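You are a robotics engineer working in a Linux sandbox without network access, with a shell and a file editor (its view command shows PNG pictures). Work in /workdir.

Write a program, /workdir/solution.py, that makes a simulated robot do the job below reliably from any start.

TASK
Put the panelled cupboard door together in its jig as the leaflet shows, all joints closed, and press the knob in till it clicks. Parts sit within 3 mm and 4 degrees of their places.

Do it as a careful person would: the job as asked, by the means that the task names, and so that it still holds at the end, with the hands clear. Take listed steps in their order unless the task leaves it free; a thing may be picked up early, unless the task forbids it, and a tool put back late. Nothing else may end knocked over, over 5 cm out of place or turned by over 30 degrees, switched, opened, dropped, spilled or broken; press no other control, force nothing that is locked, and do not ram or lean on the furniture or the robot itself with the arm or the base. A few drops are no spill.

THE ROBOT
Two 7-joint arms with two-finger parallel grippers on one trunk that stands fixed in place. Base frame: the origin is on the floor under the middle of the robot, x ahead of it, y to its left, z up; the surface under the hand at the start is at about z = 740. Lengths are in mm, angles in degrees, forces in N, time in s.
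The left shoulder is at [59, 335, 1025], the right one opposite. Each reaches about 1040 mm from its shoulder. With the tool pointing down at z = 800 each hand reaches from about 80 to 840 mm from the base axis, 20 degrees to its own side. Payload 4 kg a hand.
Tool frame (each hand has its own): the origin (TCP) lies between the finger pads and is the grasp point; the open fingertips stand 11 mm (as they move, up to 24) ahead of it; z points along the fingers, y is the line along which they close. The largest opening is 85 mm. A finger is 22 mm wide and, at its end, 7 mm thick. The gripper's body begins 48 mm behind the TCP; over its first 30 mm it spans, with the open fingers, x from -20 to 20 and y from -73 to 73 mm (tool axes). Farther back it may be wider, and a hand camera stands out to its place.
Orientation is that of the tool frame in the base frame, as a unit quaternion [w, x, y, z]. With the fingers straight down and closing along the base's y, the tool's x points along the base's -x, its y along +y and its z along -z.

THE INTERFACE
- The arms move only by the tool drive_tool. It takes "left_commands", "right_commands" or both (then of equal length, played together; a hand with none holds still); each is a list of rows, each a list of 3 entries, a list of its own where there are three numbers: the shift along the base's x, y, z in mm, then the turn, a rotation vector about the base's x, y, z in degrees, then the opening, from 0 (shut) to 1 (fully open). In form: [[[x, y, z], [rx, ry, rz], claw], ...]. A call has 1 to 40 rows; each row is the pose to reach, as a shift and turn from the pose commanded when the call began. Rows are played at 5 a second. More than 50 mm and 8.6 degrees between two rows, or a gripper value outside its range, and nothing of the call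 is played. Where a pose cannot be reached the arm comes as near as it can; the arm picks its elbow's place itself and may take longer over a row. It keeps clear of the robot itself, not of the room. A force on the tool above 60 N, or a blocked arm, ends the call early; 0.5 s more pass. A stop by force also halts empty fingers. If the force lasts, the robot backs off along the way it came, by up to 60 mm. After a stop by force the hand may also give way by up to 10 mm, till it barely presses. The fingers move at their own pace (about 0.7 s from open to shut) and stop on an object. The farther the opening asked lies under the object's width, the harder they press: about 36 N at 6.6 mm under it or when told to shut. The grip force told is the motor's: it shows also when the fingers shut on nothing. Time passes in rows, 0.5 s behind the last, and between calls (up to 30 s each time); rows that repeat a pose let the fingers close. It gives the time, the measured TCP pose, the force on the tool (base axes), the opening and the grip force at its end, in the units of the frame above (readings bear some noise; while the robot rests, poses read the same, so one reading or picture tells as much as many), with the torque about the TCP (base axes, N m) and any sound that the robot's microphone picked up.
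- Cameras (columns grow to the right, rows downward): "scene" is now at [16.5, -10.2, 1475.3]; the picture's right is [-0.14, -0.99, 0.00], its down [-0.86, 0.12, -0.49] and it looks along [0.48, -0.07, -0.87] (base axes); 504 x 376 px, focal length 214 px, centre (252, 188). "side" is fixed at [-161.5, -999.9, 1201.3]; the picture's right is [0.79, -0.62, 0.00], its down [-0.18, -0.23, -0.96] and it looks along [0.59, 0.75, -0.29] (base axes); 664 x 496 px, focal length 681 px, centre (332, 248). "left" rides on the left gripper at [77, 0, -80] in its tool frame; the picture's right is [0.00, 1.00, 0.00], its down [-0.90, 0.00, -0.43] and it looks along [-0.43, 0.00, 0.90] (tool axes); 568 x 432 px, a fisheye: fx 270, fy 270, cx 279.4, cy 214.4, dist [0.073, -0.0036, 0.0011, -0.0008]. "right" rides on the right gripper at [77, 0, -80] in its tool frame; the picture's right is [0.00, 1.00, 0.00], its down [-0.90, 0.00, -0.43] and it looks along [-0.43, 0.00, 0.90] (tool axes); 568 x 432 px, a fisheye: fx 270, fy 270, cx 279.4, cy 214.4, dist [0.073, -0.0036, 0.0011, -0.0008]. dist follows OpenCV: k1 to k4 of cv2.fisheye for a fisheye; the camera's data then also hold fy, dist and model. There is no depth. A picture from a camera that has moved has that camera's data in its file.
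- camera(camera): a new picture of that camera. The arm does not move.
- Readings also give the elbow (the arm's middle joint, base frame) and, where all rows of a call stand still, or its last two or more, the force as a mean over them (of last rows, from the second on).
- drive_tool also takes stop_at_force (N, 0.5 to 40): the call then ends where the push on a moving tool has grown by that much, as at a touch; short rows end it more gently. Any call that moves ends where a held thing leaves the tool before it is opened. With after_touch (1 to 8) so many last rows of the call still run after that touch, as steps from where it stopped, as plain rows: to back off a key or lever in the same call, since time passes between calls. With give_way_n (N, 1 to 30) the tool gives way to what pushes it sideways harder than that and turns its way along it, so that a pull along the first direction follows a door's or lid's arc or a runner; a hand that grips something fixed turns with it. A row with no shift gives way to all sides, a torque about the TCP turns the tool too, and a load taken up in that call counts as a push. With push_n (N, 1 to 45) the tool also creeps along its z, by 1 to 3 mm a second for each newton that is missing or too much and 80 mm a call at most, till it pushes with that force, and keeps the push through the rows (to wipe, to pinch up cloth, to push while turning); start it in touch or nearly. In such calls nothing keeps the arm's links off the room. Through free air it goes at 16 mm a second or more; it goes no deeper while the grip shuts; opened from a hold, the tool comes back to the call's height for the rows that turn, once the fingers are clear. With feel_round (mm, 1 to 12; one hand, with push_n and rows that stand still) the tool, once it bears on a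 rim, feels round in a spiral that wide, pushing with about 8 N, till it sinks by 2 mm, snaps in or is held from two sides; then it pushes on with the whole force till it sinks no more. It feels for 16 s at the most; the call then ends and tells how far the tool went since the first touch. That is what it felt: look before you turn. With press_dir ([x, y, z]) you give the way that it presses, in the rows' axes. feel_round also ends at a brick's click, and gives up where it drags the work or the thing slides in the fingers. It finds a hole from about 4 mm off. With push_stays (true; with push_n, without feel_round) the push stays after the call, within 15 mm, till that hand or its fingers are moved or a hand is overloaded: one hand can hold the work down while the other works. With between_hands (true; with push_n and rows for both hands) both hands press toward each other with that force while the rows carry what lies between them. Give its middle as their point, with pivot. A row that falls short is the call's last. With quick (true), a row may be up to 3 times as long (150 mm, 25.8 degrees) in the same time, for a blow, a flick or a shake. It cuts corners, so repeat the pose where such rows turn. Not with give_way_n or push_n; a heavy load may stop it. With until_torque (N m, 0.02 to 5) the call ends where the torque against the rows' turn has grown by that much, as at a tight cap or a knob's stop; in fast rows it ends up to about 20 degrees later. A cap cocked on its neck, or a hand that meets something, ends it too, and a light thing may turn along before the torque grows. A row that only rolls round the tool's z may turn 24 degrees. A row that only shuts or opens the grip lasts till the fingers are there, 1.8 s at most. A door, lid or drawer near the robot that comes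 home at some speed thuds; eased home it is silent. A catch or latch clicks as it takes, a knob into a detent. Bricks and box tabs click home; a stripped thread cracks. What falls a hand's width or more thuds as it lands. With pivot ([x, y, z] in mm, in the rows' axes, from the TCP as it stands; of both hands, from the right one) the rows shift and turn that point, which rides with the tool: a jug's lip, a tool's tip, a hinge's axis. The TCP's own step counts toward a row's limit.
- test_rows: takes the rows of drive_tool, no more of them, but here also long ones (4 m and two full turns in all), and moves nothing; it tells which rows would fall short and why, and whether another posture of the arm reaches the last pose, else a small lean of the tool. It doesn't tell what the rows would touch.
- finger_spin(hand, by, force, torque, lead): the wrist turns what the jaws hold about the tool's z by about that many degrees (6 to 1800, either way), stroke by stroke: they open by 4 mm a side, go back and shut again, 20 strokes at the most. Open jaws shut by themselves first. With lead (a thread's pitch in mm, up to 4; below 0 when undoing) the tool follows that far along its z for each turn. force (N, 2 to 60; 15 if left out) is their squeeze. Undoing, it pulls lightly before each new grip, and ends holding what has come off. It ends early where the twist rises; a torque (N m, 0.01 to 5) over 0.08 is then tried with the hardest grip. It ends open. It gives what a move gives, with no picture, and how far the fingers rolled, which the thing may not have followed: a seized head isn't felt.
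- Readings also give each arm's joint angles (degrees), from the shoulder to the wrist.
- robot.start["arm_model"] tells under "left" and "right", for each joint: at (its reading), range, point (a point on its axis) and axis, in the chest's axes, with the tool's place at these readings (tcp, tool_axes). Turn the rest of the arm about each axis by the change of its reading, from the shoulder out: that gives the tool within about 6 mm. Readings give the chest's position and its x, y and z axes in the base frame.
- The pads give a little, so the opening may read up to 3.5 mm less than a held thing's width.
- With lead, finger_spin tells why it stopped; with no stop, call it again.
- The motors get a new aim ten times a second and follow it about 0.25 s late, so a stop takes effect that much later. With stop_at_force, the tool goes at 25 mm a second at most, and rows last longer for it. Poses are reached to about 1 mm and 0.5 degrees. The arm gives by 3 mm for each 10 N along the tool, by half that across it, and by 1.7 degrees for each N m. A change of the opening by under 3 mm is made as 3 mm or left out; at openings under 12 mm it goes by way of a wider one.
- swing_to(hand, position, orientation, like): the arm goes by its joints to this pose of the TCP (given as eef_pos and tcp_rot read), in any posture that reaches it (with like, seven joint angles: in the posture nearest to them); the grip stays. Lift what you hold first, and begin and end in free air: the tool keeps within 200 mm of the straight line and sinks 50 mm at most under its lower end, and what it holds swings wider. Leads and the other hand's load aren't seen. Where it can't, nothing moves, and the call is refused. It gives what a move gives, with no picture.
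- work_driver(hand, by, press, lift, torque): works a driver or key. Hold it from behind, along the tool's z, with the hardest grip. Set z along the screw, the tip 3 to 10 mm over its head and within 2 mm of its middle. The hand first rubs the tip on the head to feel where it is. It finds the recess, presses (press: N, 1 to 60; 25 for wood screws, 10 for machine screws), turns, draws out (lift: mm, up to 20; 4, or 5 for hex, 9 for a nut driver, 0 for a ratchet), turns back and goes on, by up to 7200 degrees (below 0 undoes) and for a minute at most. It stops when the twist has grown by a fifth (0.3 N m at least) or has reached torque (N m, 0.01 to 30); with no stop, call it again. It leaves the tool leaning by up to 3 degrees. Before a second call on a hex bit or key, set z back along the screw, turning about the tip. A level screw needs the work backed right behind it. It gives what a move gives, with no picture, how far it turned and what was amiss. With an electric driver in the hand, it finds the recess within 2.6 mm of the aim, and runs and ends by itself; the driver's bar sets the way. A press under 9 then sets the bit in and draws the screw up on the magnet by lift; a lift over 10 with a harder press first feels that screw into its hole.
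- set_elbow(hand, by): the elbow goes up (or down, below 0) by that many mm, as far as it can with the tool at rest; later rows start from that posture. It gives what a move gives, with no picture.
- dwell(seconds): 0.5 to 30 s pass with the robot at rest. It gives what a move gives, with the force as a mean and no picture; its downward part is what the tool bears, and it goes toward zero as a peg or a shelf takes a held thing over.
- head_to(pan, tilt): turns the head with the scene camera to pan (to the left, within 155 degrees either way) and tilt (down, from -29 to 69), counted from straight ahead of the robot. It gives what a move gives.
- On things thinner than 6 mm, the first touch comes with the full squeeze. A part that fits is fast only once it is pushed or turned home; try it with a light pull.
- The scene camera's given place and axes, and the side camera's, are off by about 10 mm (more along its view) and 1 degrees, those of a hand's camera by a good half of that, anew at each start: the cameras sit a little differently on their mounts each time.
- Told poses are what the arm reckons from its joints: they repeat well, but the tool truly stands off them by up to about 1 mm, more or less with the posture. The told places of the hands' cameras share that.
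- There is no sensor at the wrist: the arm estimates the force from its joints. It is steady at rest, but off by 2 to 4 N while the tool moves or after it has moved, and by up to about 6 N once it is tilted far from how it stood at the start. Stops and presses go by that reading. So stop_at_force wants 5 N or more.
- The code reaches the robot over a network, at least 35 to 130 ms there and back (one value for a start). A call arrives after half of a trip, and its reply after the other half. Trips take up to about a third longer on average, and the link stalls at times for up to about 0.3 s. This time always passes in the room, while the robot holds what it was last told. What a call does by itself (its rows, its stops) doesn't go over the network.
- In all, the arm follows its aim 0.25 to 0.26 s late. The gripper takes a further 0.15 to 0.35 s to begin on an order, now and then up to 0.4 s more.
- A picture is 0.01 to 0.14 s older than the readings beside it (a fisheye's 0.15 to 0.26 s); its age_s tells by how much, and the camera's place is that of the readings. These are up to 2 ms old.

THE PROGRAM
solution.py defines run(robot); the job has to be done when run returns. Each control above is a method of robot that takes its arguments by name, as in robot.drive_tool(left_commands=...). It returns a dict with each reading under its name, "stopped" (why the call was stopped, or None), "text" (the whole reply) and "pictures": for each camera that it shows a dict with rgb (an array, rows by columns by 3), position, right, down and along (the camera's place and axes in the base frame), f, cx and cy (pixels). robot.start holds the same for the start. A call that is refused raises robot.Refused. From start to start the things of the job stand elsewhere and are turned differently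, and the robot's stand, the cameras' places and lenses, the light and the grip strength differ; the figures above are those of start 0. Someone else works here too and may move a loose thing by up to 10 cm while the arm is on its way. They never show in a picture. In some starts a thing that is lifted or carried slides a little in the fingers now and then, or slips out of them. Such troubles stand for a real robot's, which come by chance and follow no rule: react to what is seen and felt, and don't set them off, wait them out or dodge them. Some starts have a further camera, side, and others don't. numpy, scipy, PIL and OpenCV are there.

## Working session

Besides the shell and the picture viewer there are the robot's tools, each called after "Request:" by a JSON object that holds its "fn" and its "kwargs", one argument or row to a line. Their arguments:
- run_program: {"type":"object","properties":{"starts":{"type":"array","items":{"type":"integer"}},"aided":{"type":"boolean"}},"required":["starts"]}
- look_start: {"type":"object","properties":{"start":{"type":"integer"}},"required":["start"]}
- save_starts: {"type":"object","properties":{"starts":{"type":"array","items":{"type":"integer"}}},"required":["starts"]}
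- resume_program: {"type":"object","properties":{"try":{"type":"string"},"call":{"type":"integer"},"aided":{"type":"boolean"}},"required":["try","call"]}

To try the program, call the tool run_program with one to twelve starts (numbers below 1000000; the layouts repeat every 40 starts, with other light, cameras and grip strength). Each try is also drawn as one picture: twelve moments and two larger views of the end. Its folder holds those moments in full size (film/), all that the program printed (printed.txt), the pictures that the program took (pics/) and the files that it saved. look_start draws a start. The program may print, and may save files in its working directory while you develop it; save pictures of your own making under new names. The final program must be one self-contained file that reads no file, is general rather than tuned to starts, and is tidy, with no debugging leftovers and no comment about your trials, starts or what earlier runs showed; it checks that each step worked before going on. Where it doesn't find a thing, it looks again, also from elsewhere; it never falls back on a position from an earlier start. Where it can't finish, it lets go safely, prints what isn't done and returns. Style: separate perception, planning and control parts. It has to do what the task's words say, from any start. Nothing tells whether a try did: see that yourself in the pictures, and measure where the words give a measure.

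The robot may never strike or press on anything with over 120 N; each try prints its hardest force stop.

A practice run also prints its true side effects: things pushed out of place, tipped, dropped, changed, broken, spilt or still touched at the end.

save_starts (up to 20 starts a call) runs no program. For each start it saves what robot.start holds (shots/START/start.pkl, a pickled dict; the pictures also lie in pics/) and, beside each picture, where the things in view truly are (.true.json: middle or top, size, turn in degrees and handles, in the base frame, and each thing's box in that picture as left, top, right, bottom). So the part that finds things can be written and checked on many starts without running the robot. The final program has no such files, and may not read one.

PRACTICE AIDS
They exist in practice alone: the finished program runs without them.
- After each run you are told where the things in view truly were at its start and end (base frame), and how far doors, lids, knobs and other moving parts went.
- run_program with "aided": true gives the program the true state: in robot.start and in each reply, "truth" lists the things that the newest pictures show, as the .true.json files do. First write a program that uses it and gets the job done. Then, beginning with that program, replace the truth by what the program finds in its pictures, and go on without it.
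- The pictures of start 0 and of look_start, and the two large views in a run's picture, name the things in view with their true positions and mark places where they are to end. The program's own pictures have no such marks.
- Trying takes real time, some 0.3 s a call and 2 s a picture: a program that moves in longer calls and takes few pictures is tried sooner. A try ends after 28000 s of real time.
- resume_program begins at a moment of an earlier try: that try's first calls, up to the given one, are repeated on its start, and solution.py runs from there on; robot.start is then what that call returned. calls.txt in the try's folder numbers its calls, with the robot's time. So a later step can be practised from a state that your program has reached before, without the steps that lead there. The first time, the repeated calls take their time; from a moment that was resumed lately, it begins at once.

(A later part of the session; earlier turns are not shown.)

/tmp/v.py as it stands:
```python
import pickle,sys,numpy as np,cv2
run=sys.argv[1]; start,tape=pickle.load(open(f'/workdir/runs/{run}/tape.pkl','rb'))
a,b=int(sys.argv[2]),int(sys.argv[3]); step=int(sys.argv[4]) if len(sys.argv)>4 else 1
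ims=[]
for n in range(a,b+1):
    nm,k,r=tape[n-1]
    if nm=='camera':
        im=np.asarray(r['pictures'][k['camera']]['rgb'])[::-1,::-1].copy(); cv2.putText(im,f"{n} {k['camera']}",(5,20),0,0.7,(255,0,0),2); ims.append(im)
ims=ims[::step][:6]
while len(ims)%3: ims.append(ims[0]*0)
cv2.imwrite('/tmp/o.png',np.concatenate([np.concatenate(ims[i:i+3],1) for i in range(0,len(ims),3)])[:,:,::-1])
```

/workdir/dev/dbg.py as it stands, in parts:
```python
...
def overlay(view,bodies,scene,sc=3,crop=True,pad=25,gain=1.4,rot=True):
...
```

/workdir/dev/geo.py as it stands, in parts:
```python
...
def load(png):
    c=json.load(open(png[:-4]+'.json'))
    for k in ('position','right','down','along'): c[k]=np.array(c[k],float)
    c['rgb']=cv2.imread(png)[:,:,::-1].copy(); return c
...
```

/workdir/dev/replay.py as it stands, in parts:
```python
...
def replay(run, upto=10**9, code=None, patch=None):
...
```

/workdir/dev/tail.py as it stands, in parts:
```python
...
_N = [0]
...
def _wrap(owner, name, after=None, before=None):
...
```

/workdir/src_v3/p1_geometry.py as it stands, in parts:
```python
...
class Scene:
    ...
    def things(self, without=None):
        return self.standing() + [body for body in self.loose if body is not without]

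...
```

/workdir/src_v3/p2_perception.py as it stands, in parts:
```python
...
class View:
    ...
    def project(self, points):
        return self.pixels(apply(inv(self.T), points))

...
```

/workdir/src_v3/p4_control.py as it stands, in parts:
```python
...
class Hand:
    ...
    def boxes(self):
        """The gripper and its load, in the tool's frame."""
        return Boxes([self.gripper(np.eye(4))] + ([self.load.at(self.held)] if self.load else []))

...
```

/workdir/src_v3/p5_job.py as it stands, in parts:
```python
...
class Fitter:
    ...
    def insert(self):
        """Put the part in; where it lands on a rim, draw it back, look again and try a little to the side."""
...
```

```bash
cd /workdir; cat > /tmp/a.py <<'E'
import sys; sys.path.insert(0,'dev')
from replay import *
for run in sys.argv[1:]:
  G=replay(run,patch='''
_wrap(_G,'locate',lambda r,s,v,b,*a,**k: print('locate',b.kind,b.position,'%.2f'%r))
_wrap(_G,'find_bars',lambda r,s,v,*a,**k: print('bars',[(b.kind,b.position) for b in r]))
_wrap(Pilot,'view_of',before=lambda me,p,*a,**k: print('view',np.atleast_2d(p).mean(0)))
''')
  J=G['J']; print(J.scene.rack and J.scene.rack.position,[(b.kind,b.position) for b in J.scene.loose]); print([(b.position,b.shape.boxes[:,1]) for b in J.scene.clutter])
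E
python /tmp/a.py 021_start41 021_start57 | cut -c1-250 | grep -v "locate knob"
```

```text
locate shelf [827.35  42.09 740.  ] 0.73
locate rack [ 648.71 -264.08  740.  ] 0.95
locate panel [ 613.44 -263.24  808.48] 0.47
locate panel [ 683.67 -263.05  808.48] 0.68
locate stile [536.56 342.72 750.  ] 0.99
locate stile [535.74 335.66 758.  ] 0.62
locate stile [629.58 222.26 750.  ] 0.98
locate stile [630.11 215.67 758.  ] 0.52
bars [('stile', array([536.56, 342.72, 750.  ])), ('stile', array([629.58, 222.26, 750.  ]))]
locate rail [ 379.35 -194.84  750.  ] 0.95
locate rail [ 385.78 -194.4   758.  ] 0.61
locate rail [457.8  -46.96 750.  ] 0.91
locate rail [465.57 -49.06 758.  ] 0.53
locate rail [ 508.29 -169.21  750.  ] 0.97
locate rail [ 509.14 -161.18  758.  ] 0.48
bars [('rail', array([ 379.35, -194.84,  750.  ])), ('rail', array([457.8 , -46.96, 750.  ])), ('rail', array([ 508.29, -169.21,  750.  ]))]
view [561.29 137.79 752.  ]
view [561.29 137.79 752.  ]
view [ 574.05 -444.73  765.  ]
view [ 574.05 -444.73  765.  ]
view [ 574.05 -444.73  765.  ]
view [ 574.05 -444.73  765.  ]
view [ 574.05 -444.73  765.  ]
trouble the right hand did not get through (it fell short)
[ 648.71 -264.08  740.  ] [('panel', array([ 683.67, -263.05,  808.48])), ('stile', array([536.56, 342.72, 750.  ])), ('stile', array([629.58, 222.26, 750.  ])), ('rail', array([ 379.35, -194.84,  750.  ])), ('rail', array([457.8 , -46.96, 750.  ])),
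[(array([ 574.05, -444.73,  740.  ]), array([[179.39,  85.3 ,  24.  ],
       [166.39,  72.3 ,  48.  ]])), (array([448., 131., 740.]), array([[20., 19., 24.]]))]
locate shelf [828.46 -59.63 740.  ] 0.67
locate rack [ 649.38 -365.2   740.  ] 0.89
locate panel [ 612.39 -364.09  808.49] 0.49
locate panel [ 683.77 -364.17  808.5 ] 0.63
locate stile [559.48 246.4  750.  ] 0.94
locate stile [559.61 245.98 758.  ] 0.50
locate stile [612.57 131.58 750.  ] 0.95
locate stile [612.02 124.17 758.  ] 0.63
bars [('stile', array([559.48, 246.4 , 750.  ])), ('stile', array([612.57, 131.58, 750.  ]))]
locate rail [ 413.65 -268.12  750.  ] 0.93
locate rail [ 406.27 -266.27  758.  ] 0.46
locate rail [ 502.68 -249.28  750.  ] 0.90
locate rail [ 495.56 -250.09  758.  ] 0.37
locate rail [381.2   -9.22 750.  ] 0.88
locate rail [388.85  -9.82 758.  ] 0.45
bars [('rail', array([ 413.65, -268.12,  750.  ])), ('rail', array([ 502.68, -249.28,  750.  ])), ('rail', array([381.2 ,  -9.22, 750.  ]))]
view [755.74 -60.84 752.  ]
view [755.74 -60.84 752.  ]
view [ 575. -545.  765.]
view [ 575. -545.  765.]
view [ 575. -545.  765.]
view [ 575. -545.  765.]
view [ 575. -545.  765.]
trouble the right hand did not get through (it fell short)
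[ 649.38 -365.2   740.  ] [('panel', array([ 683.77, -364.17,  808.5 ])), ('stile', array([559.48, 246.4 , 750.  ])), ('stile', array([612.57, 131.58, 750.  ])), ('rail', array([ 413.65, -268.12,  750.  ])), ('rail', array([ 502.68, -249.28,  750.  ]
[(array([ 575., -545.,  740.]), array([[ 86., 178.,  24.],
       [ 73., 165.,  48.]])), (array([449.,  31., 740.]), array([[20., 20., 24.]]))]
```

```bash
cd /workdir; for s in 61 59; do echo == $s; awk '/INSTALL knob/{f=1} f' runs/021_start$s/log.txt | grep -v "stock\|no way\|  post\|clutter" | cut -c1-210 | head -48; done
```

```text
== 61
[444] INSTALL knob 0.0
[444] TAKE knob [481.22   4.46 753.91] 1 cost 0.0 toolz [ 0.52 -0.   -0.86] w 29 open 45 
[449]   place [ 0.33  0.65 -0.04] [0.29 0.09 0.01] match 0.92 68
[451]   feel left (10.0,) False went [ -0.4  -0.8 -33.7] left [-0.53  0.65  0.4 ] F [0.6 0.7 4. ]
[452]   shut left 28.8 28.3 [0.5 0.7 4. ]
[453]   taken option 0 gap 28.3 [  34.   44.  -26.  112.  -94.  -42. -126.]
[464]   load 2 moved(tool) [-0.57  0.33  0.35] [-1.67  3.04 -0.07] match 0.91 0.90 68 err [0.35 0.42 0.21] cam [0.7, 0.3] rest [0.95, 0.85, 0.86, 0.73, 0.98, 0.39, 0.51, 0.97]
[468]   load 2 moved(tool) [ 0.03  0.02 -0.27] [-0.24  0.87 -0.57] match 0.90 0.90 67 err [0.26 0.37 0.23] cam [0.7, 0.3] rest [0.97, 0.86, 0.87, 0.59, 0.98, 0.32, 0.52, 0.95]
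[472]   load 2 moved(tool) [ 0.01 -0.22  0.2 ] [ 0.25 -0.32 -0.94] match 0.95 0.96 69 err [0.25 0.36 0.22] cam [0.8, 0.3] rest [0.97, 0.86, 0.88, 0.86, 1.0, 0.39, 0.5, 0.97]
[476]   load 2 moved(tool) [0.1  0.09 0.05] [-0.38  0.09 -0.5 ] match 0.98 0.99 68 err [0.26 0.36 0.22] cam [0.7, 0.2] rest [0.96, 0.89, 0.8, 0.61, 1.0, 0.31, 0.52, 0.93]
[478]   feel left (7,) False went [12.4 -1.1 -0.1] left [0.84 0.61 0.35] F [ 0.1 -0.1  3.9]
[481]   load 2 moved(tool) [ 0.06  0.06 -0.11] [ 0.17 -0.18  0.12] match 0.88 0.86 55 err [0.37 0.43 0.24] cam [1.2, 0.2] rest [0.92, 0.87, 0.89, 0.53, 0.88, 0.42, 0.54, 0.34]
[481]   short 2.79
[487]   approach right [668.66  -2.31 930.5 ] [ 0.    0.5  -0.86] [-1.  0. -0.]
[488]   feel right (10.0,) False went [  0.2  27.9 -48.3] left [ 0.16 -0.01  0.3 ] F [ 1.  -0.3  1.4]
[489]   shut right 20.0 19.9 [ 7.3  1.5 -0.1]
[490]   press [622.4  75.  927.5] [-7.7  0.9  5.6] [673.1  -3.7 932. ] [8.7 1.8 0.2]
[491]   press [622.4  74.9 927.2] [-9.4  1.   5.5] [672.9  -3.8 932. ] [10.3  1.7  0.1]
[492]   press [623.1  74.9 927.3] [-11.5   1.6   4.8] [673.6  -4.  932.1] [11.4  1.3  0. ]
[493]   press [623.9  75.7 925.9] [-12.8   2.8   4.2] [673.1  -4.2 932.2] [13.2  0.8  0.1]
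[494]   press [625.8  77.7 925.9] [-14.5   4.7   3.2] [672.7  -4.8 932.4] [13.4 -1.1  0.8]
[495]   press [626.5  76.9 926.6] [-15.4   6.8   3.1] [673.   -5.1 932.5] [14.1 -2.   0.8]
[496]   press [629.1  73.1 929.2] [-14.3   4.1   3.4] [672.2  -4.8 932.4] [12.8 -4.6  2. ]
[497]   press [630.   71.3 929.1] [-13.7   0.3   4. ] [671.5  -1.7 932.1] [12.1 -2.6  2.2]
[498]   press [630.9  71.7 928.3] [-13.8  -1.7   4.9] [671.7  -0.8 932.3] [12.2 -0.8  1.6]
[499]   press [631.   72.8 926.8] [-13.8  -3.7   4.4] [671.4  -0.7 932.3] [13.   2.7  2.1]
[500]   press [636.   79.9 927.2] [-10.5   0.8   3.4] [671.2  -2.5 932.2] [9.7 2.6 2.9]
[501]   press [637.5  77.9 927.3] [-12.    4.5   4.7] [672.9  -4.5 932.4] [11.   1.8  3.7]
[502]   press [638.   77.4 927.2] [-13.7   5.6   3.5] [673.3  -4.9 932.4] [12.2 -0.3  4.9]
[503]   press [639.1  73.  927.5] [-13.7   3.4   4.8] [672.7  -4.6 932.3] [12.3 -1.3  4.8]
[504]   press [639.5  73.6 927.3] [-15.1   2.8   5.8] [672.7  -4.2 932.2] [13.5 -1.7  4.3]
[505]   press [640.   74.  927.4] [-17.6   2.5   5. ] [673.   -3.8 932.1] [14.5 -2.   4.1]
[506]   press [640.1  74.3 927.5] [-20.1   2.8   5.6] [673.2  -3.2 932.2] [16.6 -2.   3.9]
[507]   press [640.3  74.4 927.6] [-22.3   3.    6.2] [673.3  -3.1 932.2] [18.5 -1.3  3.6]
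[508]   press [640.4  74.4 927.6] [-24.5   3.2   6.5] [673.3  -3.2 932.2] [20.6 -0.6  3. ]
[509]   press [640.6  74.4 927.6] [-27.6   2.6   8.2] [673.4  -3.2 932.2] [23.2  0.4  2.4]
[510]   press [641.   74.2 927.4] [-29.9   2.9   8.6] [673.5  -3.3 932.2] [25.1  0.2  2.3]
[511]   press [641.2  74.  927.5] [-33.7   3.3   9.3] [673.6  -3.4 932.2] [28.4  1.7  2.1]
[512]   press [638.3  74.  927.3] [-4.9  1.3  6.3] [671.5  -3.9 931.9] [5.3 2.  1.6]
[515]   SOUND thud, thud
[529]   approach left [653.08  75.86 930.68] [ 0.  0. -1.] [-1.  0. -0.]
[530]   feel left (10.0,) False went [ -0.5   0.4 -54.9] left [-0.32  0.06  0.48] F [-0.1  1.1  1.5]
[531]   shut left 50.2 19.9 [1.8 0.3 2.4]
[533] TROUBLE the knob has not clicked home (last fit 0.88 55)
[533]   snap 532
[594]   likeliest knob None
[594] STRAY knob [638.99  75.89] None
[627]   likeliest knob [ 939.05 -101.27  758.75]
== 59
[491] INSTALL knob 0.5
[491] TAKE knob [411.13  56.63 753.84] -1 cost 0.5 toolz [ 0.48 -0.18 -0.86] w 29 open 45 
[503]   place [-0.3  -0.23 -0.08] [-0.03 -0.28 -0.47] match 0.92 70
[505]   feel right (10.0,) False went [ -0.9   0.  -34.1] left [-0.1  -0.23 -0.52] F [0.1 0.3 0.3]
[506]   shut right 28.8 28.6 [0.2 0.4 0.6]
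[507]   taken option 0 gap 28.6 [  51.   49.  -25.   97. -117.  -58. -135.]
[519]   load 2 moved(tool) [-0.69 -0.28  0.19] [2.09 0.87 0.63] match 0.82 0.80 67 err [0.28 0.43 0.2 ] cam [0.6, 0.9] rest [0.9, 0.88, 0.96, 0.91, 0.82, 0.51, 0.54, 0.85]
[523]   load 2 moved(tool) [ 0.4  -0.13 -0.37] [ 0.04  0.01 -0.71] match 0.80 0.80 65 err [0.27 0.4  0.2 ] cam [0.6, 0.9] rest [0.89, 0.88, 0.84, 0.95, 0.92, 0.64, 0.47, 0.87]
[527]   load 2 moved(tool) [ 0.24 -0.03  0.05] [-0.62 -0.15 -0.64] match 0.75 0.74 66 err [0.27 0.39 0.2 ] cam [0.6, 0.8] rest [0.89, 0.86, 0.91, 0.95, 0.89, 0.6, 0.45, 0.85]
[531]   load 2 moved(tool) [-0.21 -0.08 -0.09] [ 0.19 -0.06 -0.14] match 0.72 0.72 65 err [0.28 0.39 0.21] cam [0.7, 0.9] rest [0.9, 0.89, 0.91, 0.96, 0.86, 0.67, 0.52, 0.86]
[533]   feel right (7,) False went [13.2 -0.2 -0.5] left [0.53 0.34 0.09] F [-0.9 -0.1 -1.5]
[536]   load 2 moved(tool) [0.54 0.04 0.29] [-0.13 -0.78  0.27] match 0.72 0.73 41 err [0.45 0.45 0.29] cam [0.5, 0.9] rest [0.89, 0.83, 0.22, 0.63, 0.38, 0.36, 0.49, 0.36]
[536]   short -0.02
[545]   approach left [616.05 141.76 930.68] [ 0.01 -0.5  -0.87] [-1.   -0.   -0.01]
[546]   feel left (10.0,) True went [  1.9 -12.4 -19.7] left [ -1.55 -14.94 -27.72] F [0.5 2.  0.6]
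[547]   feel left (10.0,) True went [-0.1  0.3 -0.1] left [ -1.45 -15.24 -27.62] F [0.9 2.8 1.9]
[553]   approach left [616.09 165.67 921.8 ] [ 0.   -0.87 -0.5 ] [-1.   -0.   -0.01]
[554]   feel left (10.0,) True went [  0.6 -36.8 -22.8] left [ -0.31 -10.73  -4.8 ] F [ 0.4  5.6 -2.6]
[555]   feel left (10.0,) True went [ 3.  -1.1 -1.3] left [-3.31 -9.63 -3.5 ] F [-1.3  5.6 -2.3]
[560]   approach left [616.1  -35.4  933.81] [ 0.01  0.   -1.  ] [-1.   -0.   -0.01]
[561]   feel left (10.0,) True went [  1.8   0.5 -33.8] left [ -1.2   -0.1  -22.09] F [0.6 0.5 1.2]
[562]   feel left (10.0,) True went [-0.1 -0.1  0. ] left [ -1.1   -0.   -22.09] F [1.1 0.4 0.8]
[564]   feel right (6,) False went [ 3.4 -1.6  1. ] left [ 0.48 -0.1  -0.38] F [-1.3  0.9 -2. ]
[577]   approach left [600.47  75.59 930.54] [ 0.01  0.   -1.  ] [-1.   -0.   -0.01]
[578]   feel left (10.0,) False went [  0.1  -0.3 -55.8] left [ 0.27 -0.01  0.14] F [1.1 0.2 0.1]
[579]   shut left 50.2 20.1 [ 3.8 -0.7 -0.8]
[581] TROUBLE the knob has not clicked home (last fit 0.72 41)
[581]   snap 581
[618]   likeliest knob [487.1  -14.66 750.57]
[618]   snap 618
[618] SHOVE knob [487.1  -14.66 750.57]
[625]   approach right [458.73 -38.46 767.24] [ 0.  0. -1.] [ 0.64 -0.77  0.  ] [0.77 0.64 0.  ]
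[627]   place [-0.    0.78 -0.04] [ 0.29 -0.49  0.27] match 0.83 81
[628]   feel right (8,) False went [  0.8   0.6 -55.5] left [-0.67 -0.16 -0.06] F [ 1.  -0.5  0.3]
[629]   feel right (7,) False went [27.4 24.  -0.2] left [ 0.28 -0.38  0.14] F [ 0.  -0.9 -0.1]
[631]   snap 631
[672]   likeliest knob [505.98   1.45 750.5 ]
[672]   snap 672
[672] SHOVE knob [505.98   1.45 750.5 ]
[679]   approach right [498.7  -39.88 767.24] [ 0.  0. -1.] [0.17 0.98 0.  ] [0.17 0.98 0.  ]
[681]   place [-0.41  0.26 -0.01] [0.08 0.09 0.42] match 0.90 89
[682]   feel right (8,) False went [ -0.6   0.2 -55. ] left [-0.1  -0.48 -0.46] F [-0.3 -0.6  0.6]
[683]   feel right (7,) False went [ 6.5 35.9  0.2] left [-0.18  0.06 -0.66] F [-0.4 -0.1  0.1]
[685]   snap 685
[721]   likeliest knob [508.5   21.61 750.23]
[721]   snap 721
[721] SHOVE knob [508.5   21.61 750.23]
[727]   approach left [538.12  21.61 767.24] [ 0.  0. -1.] [0. 1. 0.] [-1.  0.  0.]
```

```bash
cd /workdir; for r in 016_start40 017_start40 018_start40 019_start40; do echo == $r; grep -v "stock\|no way\|  post\|clutter" runs/$r/log.txt | awk '/INSTALL knob/{f=1} f' | grep -v "  load\|  place\|TAKE\|taken" | cut -c1-150 | head -16; done; for s in 51 54 55 56 58 60; do echo == $s; grep -B2 "SOUND.*snap\|SOUND.*click" runs/021_start$s/log.txt | cut -c1-150;  grep -A1 "SOUND.*snap" runs/021_start$s/log.txt | tail -1;  done
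```

```text
== 016_start40
[ 81] INSTALL knob 0.0
[ 90]   feel right (10,) False went [  0.2   0.1 -34. ] left [0.22 0.23 0.25] F [0.8 1.2 3.4]
[118]   feel left (10,) False went [  0.4 -18.8 -53. ] left [-0.3   0.21  0.75] F [-3.5  0.1  1.3]
[125]   feel right (8,) True went [18.   1.4  0.3] left [ 8.32 -0.96 -0.31] F [1.7 3.  2.1]
[125]   short -3.68
[126]   feel right (15,) False went [3.7 0.2 0.4] left [ 4.62 -1.16 -0.71] F [-8.1  0.7  2.4]
[126]   short -7.38
[127]   feel right (25,) False went [0.1 0.2 0. ] left [ 4.52 -1.36 -0.71] F [-7.9  1.   2.4]
[127]   short -7.48
[128]   feel right (35,) False went [ 0.3  0.1 -0.2] left [ 4.22 -1.46 -0.51] F [-8.1  0.9  3.6]
[128]   short -7.78
[135] CONFIRMED knob [-0.86  0.35 -1.87] [-0.   -0.01 -0.  ] 0.67 69
[143] cpu 7 clock [904.7] pics 22
== 017_start40
== 018_start40
[  0] INSTALL knob 0.0
[  9]   feel right (10,) False went [ -0.3   0.1 -34.3] left [ 0.18 -0.08  0.16] F [-0.6  0.4  1.2]
[ 10]   shut right 28.8 28.3 [-0.4  0.5  1.6]
[ 31]   feel right (7,) False went [14.2 -0.2  0.3] left [-0.36  0.01  0.08] F [2.6 3.2 4.5]
[ 34]   short 1.69
[ 35]   SOUND thud
[ 49]   feel left (10,) False went [  0.6   0.6 -55.1] left [-0.09  0.06  0.49] F [-1.1  0.1  1.5]
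[ 50]   shut left 50.2 19.9 [ 1.4 -0.3  1. ]
[ 52] TROUBLE the knob has not clicked home (last fit 0.62 56)
[ 52]   snap 530
[ 87]   likeliest knob [ 484.19 -161.06  753.86]
[ 87]   snap 565
[ 87] INSTALL knob 0.0
[ 96]   feel right (10,) False went [  0.2   0.  -33.8] left [0.05 0.06 0.07] F [ 2.5 -0.8  0.7]
[ 97]   shut right 28.8 28.8 [ 2.5 -0.8  1. ]
[117]   feel right (7,) False went [13.6 -0.2 -0.3] left [-0.34 -0.23  0.09] F [0.6 1.9 2. ]
== 019_start40
[  0] INSTALL knob 0.0
[  9]   feel right (10,) False went [  0.2   0.  -33.9] left [0.06 0.06 0.17] F [-1.2  1.1  0.9]
[ 10]   shut right 28.8 28.3 [-0.9  1.   1.1]
[ 31]   feel right (7,) False went [13.5  0.4  0.6] left [ 0.02  0.17 -0.31] F [-0.4  2.2  1.5]
[ 34]   short 1.79
[ 43]   feel left (10,) False went [ -0.5 -27.1 -47.9] left [ 0.74 -0.11  0.19] F [-2.3 -0.8  1.8]
[ 44]   shut left 20.0 19.9 [-2.5 -0.8  1.4]
[ 45]   press [574.6  22.  929.3] [1.4 1.2 2.7] [618.6  93.2 930.1] [-2.2 -0.8  1.5]
[ 46]   press [575.6  22.2 929.5] [-2.2  1.7  2.5] [619.6  93.2 930.3] [-0.1 -1.4  1.3]
[ 47]   press [575.7  22.4 929.4] [-4.8  2.8  2.8] [619.3  93.5 930.4] [ 1.3 -1.6  1.3]
[ 48]   press [576.9  22.3 929.2] [-4.6  3.3  0.7] [620.1  93.4 930.4] [ 2.1 -1.4  1.8]
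[ 49]   press [576.6  22.6 929.3] [-6.7  3.   1. ] [619.5  93.7 930.5] [ 4.3 -1.7  1.5]
[ 50]   press [576.8  22.7 929.3] [-9.   2.6  2. ] [619.3  94.2 930.6] [ 6.5 -2.2  1.6]
[ 51]   press [577.1  22.3 929.2] [-10.2   3.4   2.3] [619.5  94.  930.6] [ 7.5 -1.5  1.8]
[ 52]   press [577.5  22.3 929.2] [-11.7   1.9   3.2] [619.9  93.9 930.5] [ 8.9 -0.4  2.9]
[ 53]   press [577.6  22.3 929.1] [-13.5   2.4   2.6] [619.8  93.9 930.5] [10.9 -0.7  2.5]
== 51
[742]   press [529.5  75.1 929.5] [-12.6   1.5   2.2] [569.1  -4.4 931.2] [13.1 -1.8  1.7]
[743]   press [530.   75.  929.3] [-14.9   2.3   1.3] [569.1  -4.5 931.2] [15.1 -1.4  2.7]
[744]   SOUND snap
[744]   press [531.1  75.5 929.8] [-16.5   3.    1.6] [569.   -4.5 931.2] [16.  -2.6  3.6]
== 54
[651]   press [628.8  73.4 929.8] [-14.4  -2.    3.1] [670.3 143.8 930.6] [9.2 1.5 0.1]
[652]   press [629.5  73.9 928.9] [-16.4  -2.9   3.2] [670.2 143.9 930.6] [10.9  2.3  0.4]
[653]   SOUND snap
[653]   press [630.   73.5 929.1] [-17.8  -2.9   2.9] [669.7 144.2 930.6] [12.2  3.2  0.7]
== 55
[562]   press [632.6  76.3 930.5] [-13.1   0.9   3.6] [671.8  -1.9 930.8] [ 8.7 -1.   1.3]
[563]   press [632.8  76.3 930.5] [-15.7   1.2   4.3] [671.8  -2.  930.8] [11.1  0.   1.2]
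[564]   SOUND snap
[564]   press [633.8  76.5 931. ] [-17.5   0.9   5. ] [671.8  -1.9 930.8] [12.8 -0.7  1.3]
== 56
[536]   press [676.3  75.8 928.6] [-12.    3.8   4.3] [718.    7.8 927. ] [ 8.5 -2.  -2. ]
[537]   press [676.8  76.  928.5] [-14.1   3.5   4.5] [718.2   7.8 927.1] [10.5 -2.3 -2.3]
[538]   SOUND snap
[538]   press [677.6  76.1 928.4] [-16.8   3.6   5.6] [717.7   7.7 927.1] [13.2 -2.5 -2. ]
== 58
[469]   press [529.   75.4 929.2] [-12.8  -2.6   0.2] [569.4  -3.  931. ] [ 6.8 -1.3  1.4]
[470]   press [529.2  75.3 929.1] [-14.6  -2.4   0.5] [569.5  -3.1 931. ] [ 8.7 -0.8  0.9]
[471]   SOUND snap
[471]   press [530.4  75.6 929.5] [-15.3  -2.6   1.2] [568.8  -3.1 930.9] [10.6 -1.9  1.6]
== 60grep: runs/017_start40/log.txt: No such file or directory
```

```bash
cd /workdir; awk '/INSTALL knob/{f=1} f' runs/021_start60/log.txt | grep -v "stock\|no way\|  post\|clutter" | cut -c1-190 | awk 'NR<4 || !/  press/ || (n++%3==0)' | head -62; python /tmp/v.py 021_start59 525 540
```

```text
[432] INSTALL knob 0.1
[432] TAKE knob [400.79  10.83 753.71] -1 cost 0.1 toolz [ 0.02  0.51 -0.86] w 29 open 45 
[441]   place [ 0.2  -0.01 -0.01] [ 0.53 -0.01  0.12] match 0.91 70
[443]   feel right (10.0,) False went [ -0.1   0.4 -33.7] left [-0.09 -0.24 -0.37] F [ 1.4 -0.2  0.7]
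[444]   shut right 28.8 28.4 [ 1.4 -0.1  0.7]
[445]   taken option 0 gap 28.4 [ 36.  38.  12. 120.  98. -35. 136.]
[450]   swing off right [ 28.  33. -13. 119.  15. -38. -10.] [ 37.  34.  14. 119. 104. -36. 128.]
[453]   swing off right [  20.   31.  -40.  118.  -74.  -41. -148.] [ 27.  33. -14. 118.  15. -38.  -9.]
[466]   load 2 moved(tool) [-3.2  -0.18 -1.41] [ 0.27  3.28 -0.33] match 0.92 0.91 66 err [0.33 0.45 0.23] cam [0.3, 0.5] rest [0.91, 0.83, 0.95, 0.99, 0.89, 0.3, 0.54, 0.86]
[470]   load 2 moved(tool) [-0.08  0.05 -0.42] [0.06 0.19 0.49] match 0.75 0.72 59 err [0.29 0.39 0.25] cam [0.4, 0.5] rest [0.9, 0.83, 0.91, 0.8, 0.87, 0.2, 0.46, 0.87]
[472]   feel right (7,) False went [13.7 -0.6  0.3] left [-0.17  0.52 -0.17] F [ 2.1 -0.2 -1.9]
[475]   load 2 moved(tool) [-0.31  0.08 -0.05] [-0.17  1.13  0.36] match 0.70 0.70 45 err [0.44 0.45 0.3 ] cam [0.7, 0.4] rest [0.87, 0.76, 0.47, 0.54, 0.33, 0.42, 0.41, 0.37]
[475]   short 1.24
[483]   approach left [618.14  91.41 930.44] [ 0.   -0.5  -0.87] [-1.  0. -0.]
[484]   feel left (10.0,) True went [  1.7 -12.7 -20.2] left [ -1.26 -15.09 -27.66] F [4.4 1.2 1.4]
[485]   feel left (10.0,) True went [ 2.9 -1.1 -0.9] left [ -4.16 -13.99 -26.76] F [4.5 2.  0.3]
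[491]   approach left [618.14 115.32 921.55] [-0.   -0.87 -0.5 ] [-1.  0. -0.]
[492]   feel left (10.0,) False went [ -0.1 -47.1 -27.7] left [-0.36  0.02  0.05] F [ 6.5  0.9 -0.8]
[493]   shut left 20.0 20.0 [ 9.9  0.4 -2. ]
[494]   press [571.1  24.8 925.3] [-7.6 -1.9 -0.1] [622.3 117.5 922.4] [10.9  0.4 -2.1]
[497]   press [572.3  26.2 924.9] [-12.5  -1.7  -1.1] [622.8 117.5 922.5] [14.8 -0.1 -2.4]
[500]   press [574.1  27.6 925.4] [-12.8   3.   -2.3] [622.3 116.4 922.8] [16.4 -1.3 -2.3]
[503]   press [574.1  27.1 925. ] [-17.8   6.1  -1.2] [622.  116.1 922.8] [21.2 -6.5 -2.5]
[506]   press [581.   25.1 925.2] [-17.7   3.9  -0.5] [621.6 117.6 922.3] [20.4 -7.3 -2.7]
[509]   press [584.7  24.3 925.4] [-17.6   4.8  -0.6] [621.6 117.8 922.4] [22.  -6.4 -3. ]
[512]   press [588.3  25.3 925.5] [-19.7   3.8  -0.2] [622.2 117.7 922.6] [22.4 -5.4 -2.9]
[515]   press [590.2  25.2 924.9] [-24.2   2.9   1.8] [622.8 117.3 922.5] [26.4 -5.2 -3.3]
[518]   press [587.6  25.2 924.8] [-3.7 -2.9 -0.7] [620.9 117.2 922.4] [ 8.8  1.7 -2.6]
[521]   SOUND thud
[533]   approach left [602.53  25.25 930.38] [ 0.  0. -1.] [-1.  0. -0.]
[534]   feel left (10.0,) False went [  0.2   0.6 -55.4] left [ 0.03 -0.05  0.68] F [4.2 0.2 0.4]
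[535]   shut left 50.2 20.0 [6.5 0.1 0.1]
[537] TROUBLE the knob has not clicked home (last fit 0.70 45)
[537]   snap 535
[578]   likeliest knob [ 515.57 -137.75  753.7 ]
[578]   snap 576
[578] TAKE knob [ 515.57 -137.75  753.7 ] -1 cost 0.1 toolz [ 0.26 -0.1  -0.96] w 29 open 45 rough
[587]   place [-0.24  0.09 -0.  ] [ 0.24  0.2  -0.52] match 0.97 74
[589]   feel right (10.0,) False went [  0.3  -0.5 -34.6] left [ 0.22 -0.15  0.62] F [-0.6  0.4  0. ]
[590]   shut right 28.8 28.7 [-0.4  0.4  0. ]
[591]   taken option 0 gap 28.7 [ 11.  42. -30. 107.  56.  39.  80.]
[591] LAY knob [453.11 -45.5  754.  ] [ 0.97  0.   -0.24]
[595]   feel right (6,) True went [  0.5  -0.1 -29.3] left [-0.08  0.1  -0.72] F [0.5 0.8 0.3]
[599] TROUBLE the knob is not where it should be (last fit 0.32 72)
[599]   snap 597
[632]   likeliest knob [454.7  -57.78 753.49]
[632]   snap 630
[632] TAKE knob [454.7  -57.78 753.49] -1 cost 0.1 toolz [ 0.27  0.06 -0.96] w 29 open 45 rough
[638]   place [-0.09  0.35 -0.01] [-0.03  0.11 -0.25] match 0.90 74
[640]   feel right (10.0,) False went [  0.6  -0.1 -33.2] left [ 0.27 -0.   -0.12] F [ 0.1  0.2 -0.6]
[641]   shut right 28.8 28.7 [ 0.1  0.1 -0.5]
[642]   taken option 0 gap 28.7 [ 18.  39. -31. 114.  61.  31.  98.]
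[642] LAY knob [453.11 -45.5  754.  ] [ 0.97  0.   -0.24]
[646]   feel right (6,) False went [  0.9   0.4 -30.4] left [-0.52 -0.2  -0.49] F [1.3 0.3 0.3]
[650]   place [-0.2   1.21 -0.07] [ 0.23  0.3  -1.24] match 0.96 72
[650]   snap 648
[650] INSTALL knob 0.0
[650] TAKE knob [452.91 -44.3  753.93] -1 cost 0.0 toolz [ 0.51 -0.01 -0.86] w 29 open 45 
[655]   place [-0.12  0.07 -0.08] [ 0.07  0.27 -0.12] match 0.86 70
[657]   feel right (10.0,) False went [ -0.5  -0.5 -34.4] left [0.58 0.64 0.19] F [ 0.9 -1.1 -1.5]
[658]   shut right 28.8 28.4 [ 0.4 -1.4 -0.7]
[659]   taken option 0 gap 28.4 [ 30.  42. -30. 121.  92.  43.  45.]
```

View /tmp/o.png

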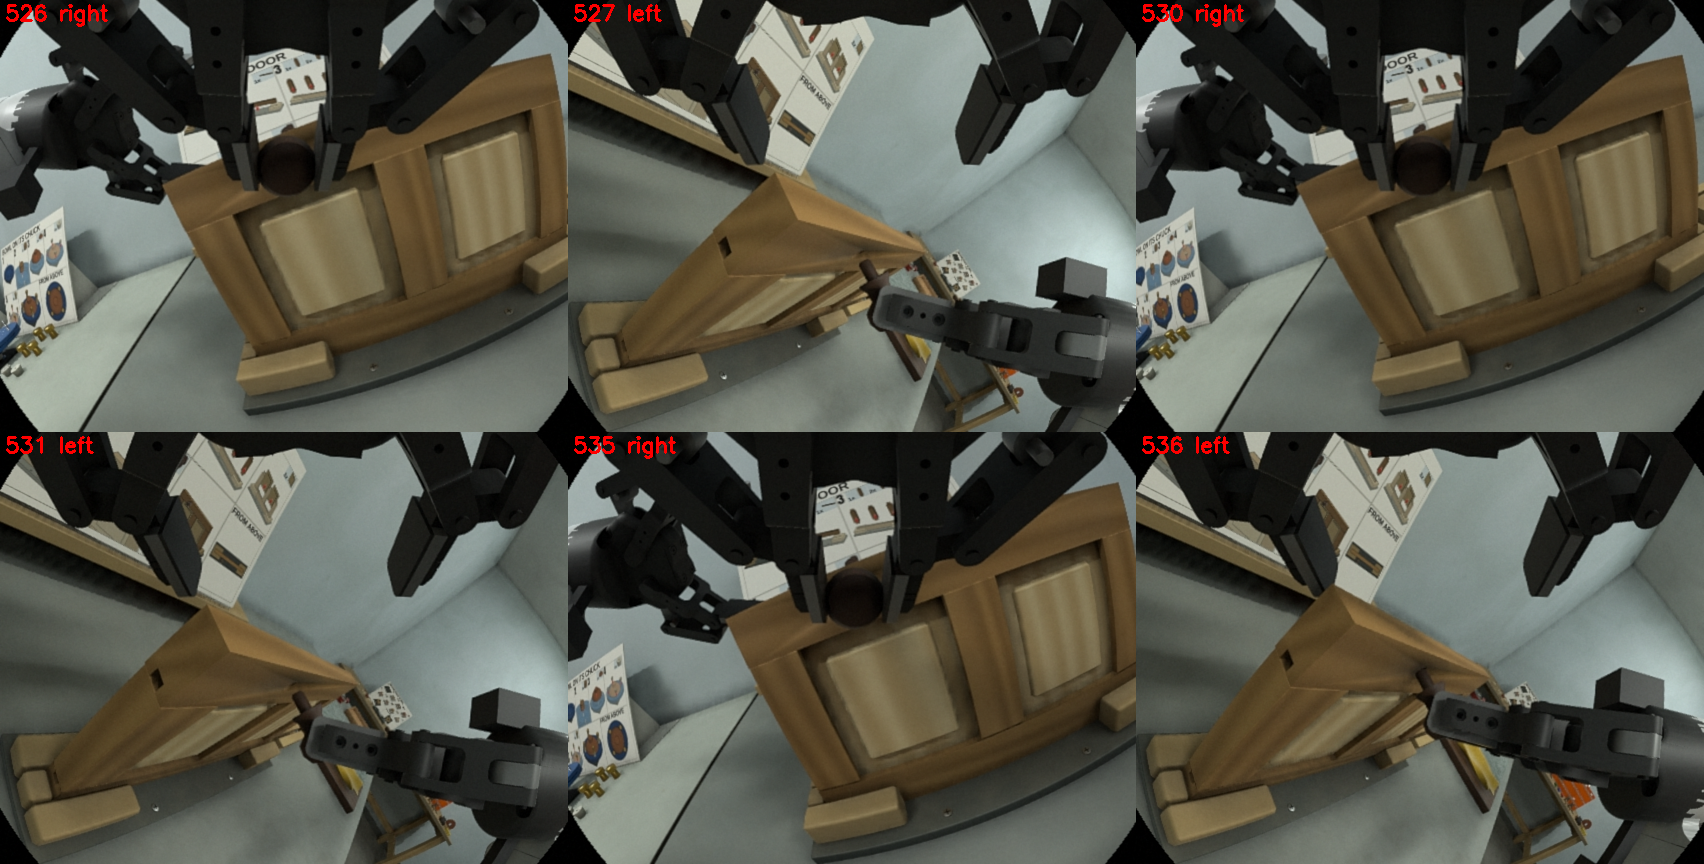

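```bash
cd /workdir; cat > /tmp/z.py <<'E'
import sys; sys.path.insert(0,'dev')
from replay import *
import numpy as np, cv2
ims=[]
for run,calls in eval(sys.argv[1]):
  G=replay(run,max(calls),patch='''
SAVE={}
def _ml(r,s,me,h,v,*a,**k):
    SAVE[_N[0]]=[(x,x.project(h.load.position+0*X),overlay(x,[h.load,me.scene.door['top stile']],me.scene.things(),sc=5,crop=False,gain=2.0,rot=False)) for x in v] if h.load.kind=='knob' else None
_wrap(Scout,'measure_load',after=_ml)
''')
  for c in calls:
    x,p,im=G['SAVE'][c][-1]; p=(p*5).astype(int); ims.append(im[max(p[1]-190,0):p[1]+190,max(p[0]-130,0):p[0]+260][::-1,::-1])
G['sheet']('/tmp/o.png',ims)
E
python /tmp/z.py "[('021_start59',[531,536]),('021_start61',[476,481]),('021_start60',[470,475]),('021_start55',[$(grep -A14 'INSTALL knob' runs/021_start55/log.txt | grep '  load' | tail -2 | sed 's/^\[\([0-9]*\).*/\1/' | paste -sd,)])]"
```

```text
Looking again, since the fingers met something at the middle rail.
Looking again, since the drilled stile slipped out of the left hand.
```

View /tmp/o.png

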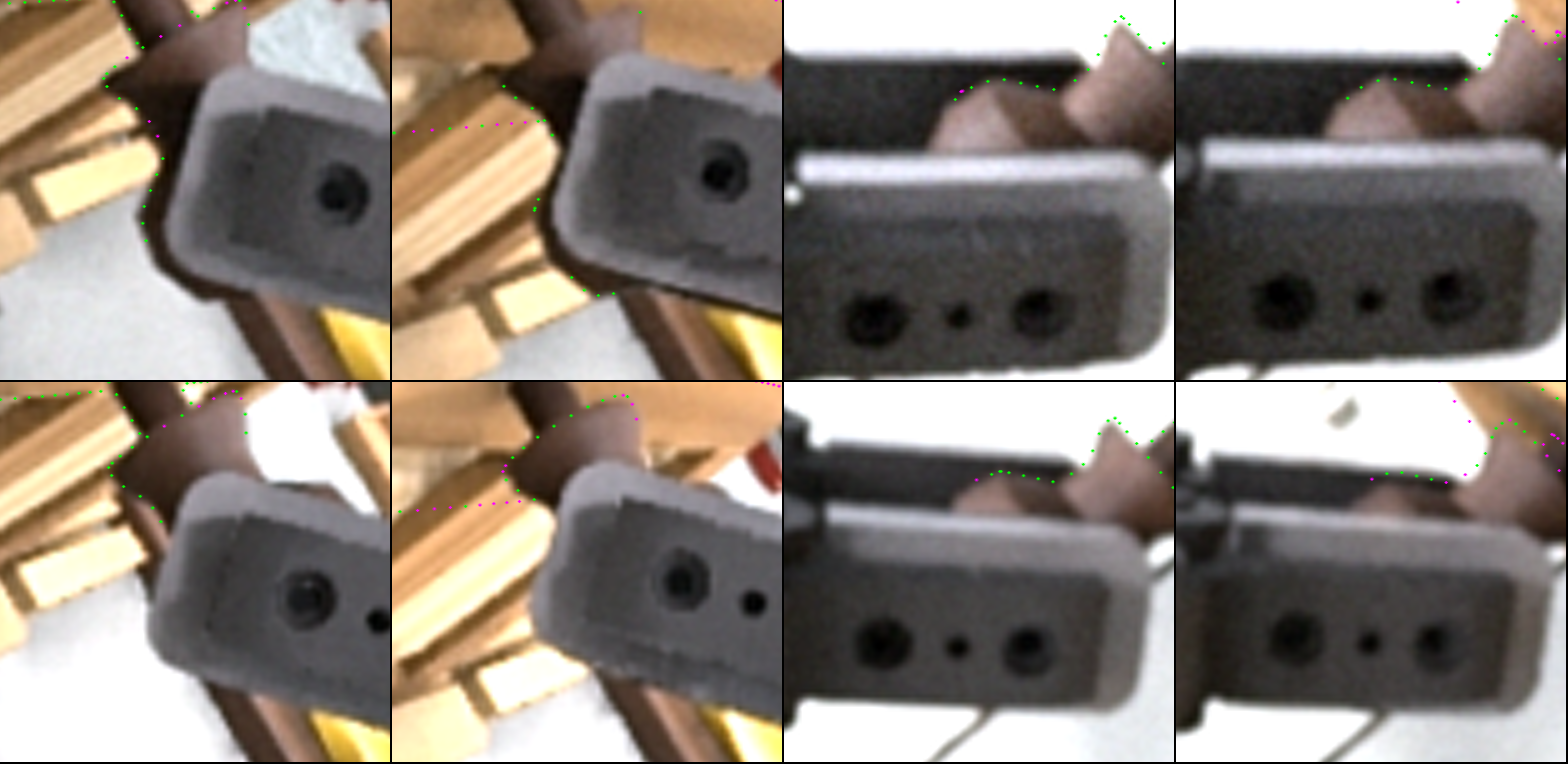

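```bash
cd /workdir; sed -i 's/x.project(h.load.position+0\*X)/x.project(apply(h.load.T,27*X))/; s/p\[1\]-190,0):p\[1\]+190,max(p\[0\]-130,0):p\[0\]+260/p[1]-170,0):p[1]+170,max(p[0]-195,0):p[0]+195/; s/gain=2.0/gain=1.6/' /tmp/z.py; python /tmp/z.py "[('021_start59',[531,536]),('021_start61',[476,481]),('021_start60',[470,475]),('021_start55',[$(grep -A14 'INSTALL knob' runs/021_start55/log.txt | grep '  load' | tail -2 | sed 's/^\[\([0-9]*\).*/\1/' | paste -sd,)])]"; for s in 51 54 55 56 58 60 59 61; do echo $s; awk '/INSTALL knob/{f=1} f' runs/021_start$s/log.txt | grep  "TAKE\|  short\|shut" | cut -c1-150 | head -4;  done
```

```text
Looking again, since the fingers met something at the middle rail.
Looking again, since the drilled stile slipped out of the left hand.
51
[661] TAKE knob [379.68  29.33 753.96] 1 cost 0.0 toolz [-0.2  -0.47 -0.86] w 29 open 45 
[696] TAKE knob [379.68  29.33 753.96] 1 cost 0.0 toolz [-0.2  -0.47 -0.86] w 29 open 45 
[704]   shut left 28.8 28.3 [ 2.4 -1.7  0.9]
[727]   short 1.59
54
[592] TAKE knob [ 553.98 -119.14  753.99] -1 cost 0.0 toolz [ 0.51 -0.01 -0.86] w 29 open 45 
[605]   shut right 28.8 28.5 [-0.1  2.7  1.7]
[633]   short 1.00
[644]   shut left 20.0 20.1 [-1.8  0.5 -0.2]
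55
[507] TAKE knob [478.98  56.13 753.91] 1 cost 0.0 toolz [ 0.51 -0.   -0.86] w 29 open 45 
[515]   shut left 28.8 28.3 [ 2.3 -1.   2. ]
[546]   short 3.16
[554]   shut right 20.0 19.9 [-1.3 -0.9  1.6]
56
[491] TAKE knob [524.98   4.68 753.87] 1 cost 0.0 toolz [ 0.5   0.01 -0.86] w 29 open 45 
[501]   shut left 28.8 28.3 [-1.6  1.3  1.1]
[521]   short -1.21
[531]   shut right 20.0 19.9 [-0.3 -2.1 -1.5]
58
[424] TAKE knob [452.19  30.17 753.97] 1 cost 0.0 toolz [ 0.02 -0.51 -0.86] w 29 open 45 
[433]   shut left 28.8 28.3 [-1.3  0.3  3.6]
[455]   short 1.49
[463]   shut right 20.0 19.9 [-2.2 -2.  -0.5]
60
[432] TAKE knob [400.79  10.83 753.71] -1 cost 0.1 toolz [ 0.02  0.51 -0.86] w 29 open 45 
[444]   shut right 28.8 28.4 [ 1.4 -0.1  0.7]
[475]   short 1.24
[493]   shut left 20.0 20.0 [ 9.9  0.4 -2. ]
59
[491] TAKE knob [411.13  56.63 753.84] -1 cost 0.5 toolz [ 0.48 -0.18 -0.86] w 29 open 45 
[506]   shut right 28.8 28.6 [0.2 0.4 0.6]
[536]   short -0.02
[579]   shut left 50.2 20.1 [ 3.8 -0.7 -0.8]
61
[444] TAKE knob [481.22   4.46 753.91] 1 cost 0.0 toolz [ 0.52 -0.   -0.86] w 29 open 45 
[452]   shut left 28.8 28.3 [0.5 0.7 4. ]
[481]   short 2.79
[489]   shut right 20.0 19.9 [ 7.3  1.5 -0.1]
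```

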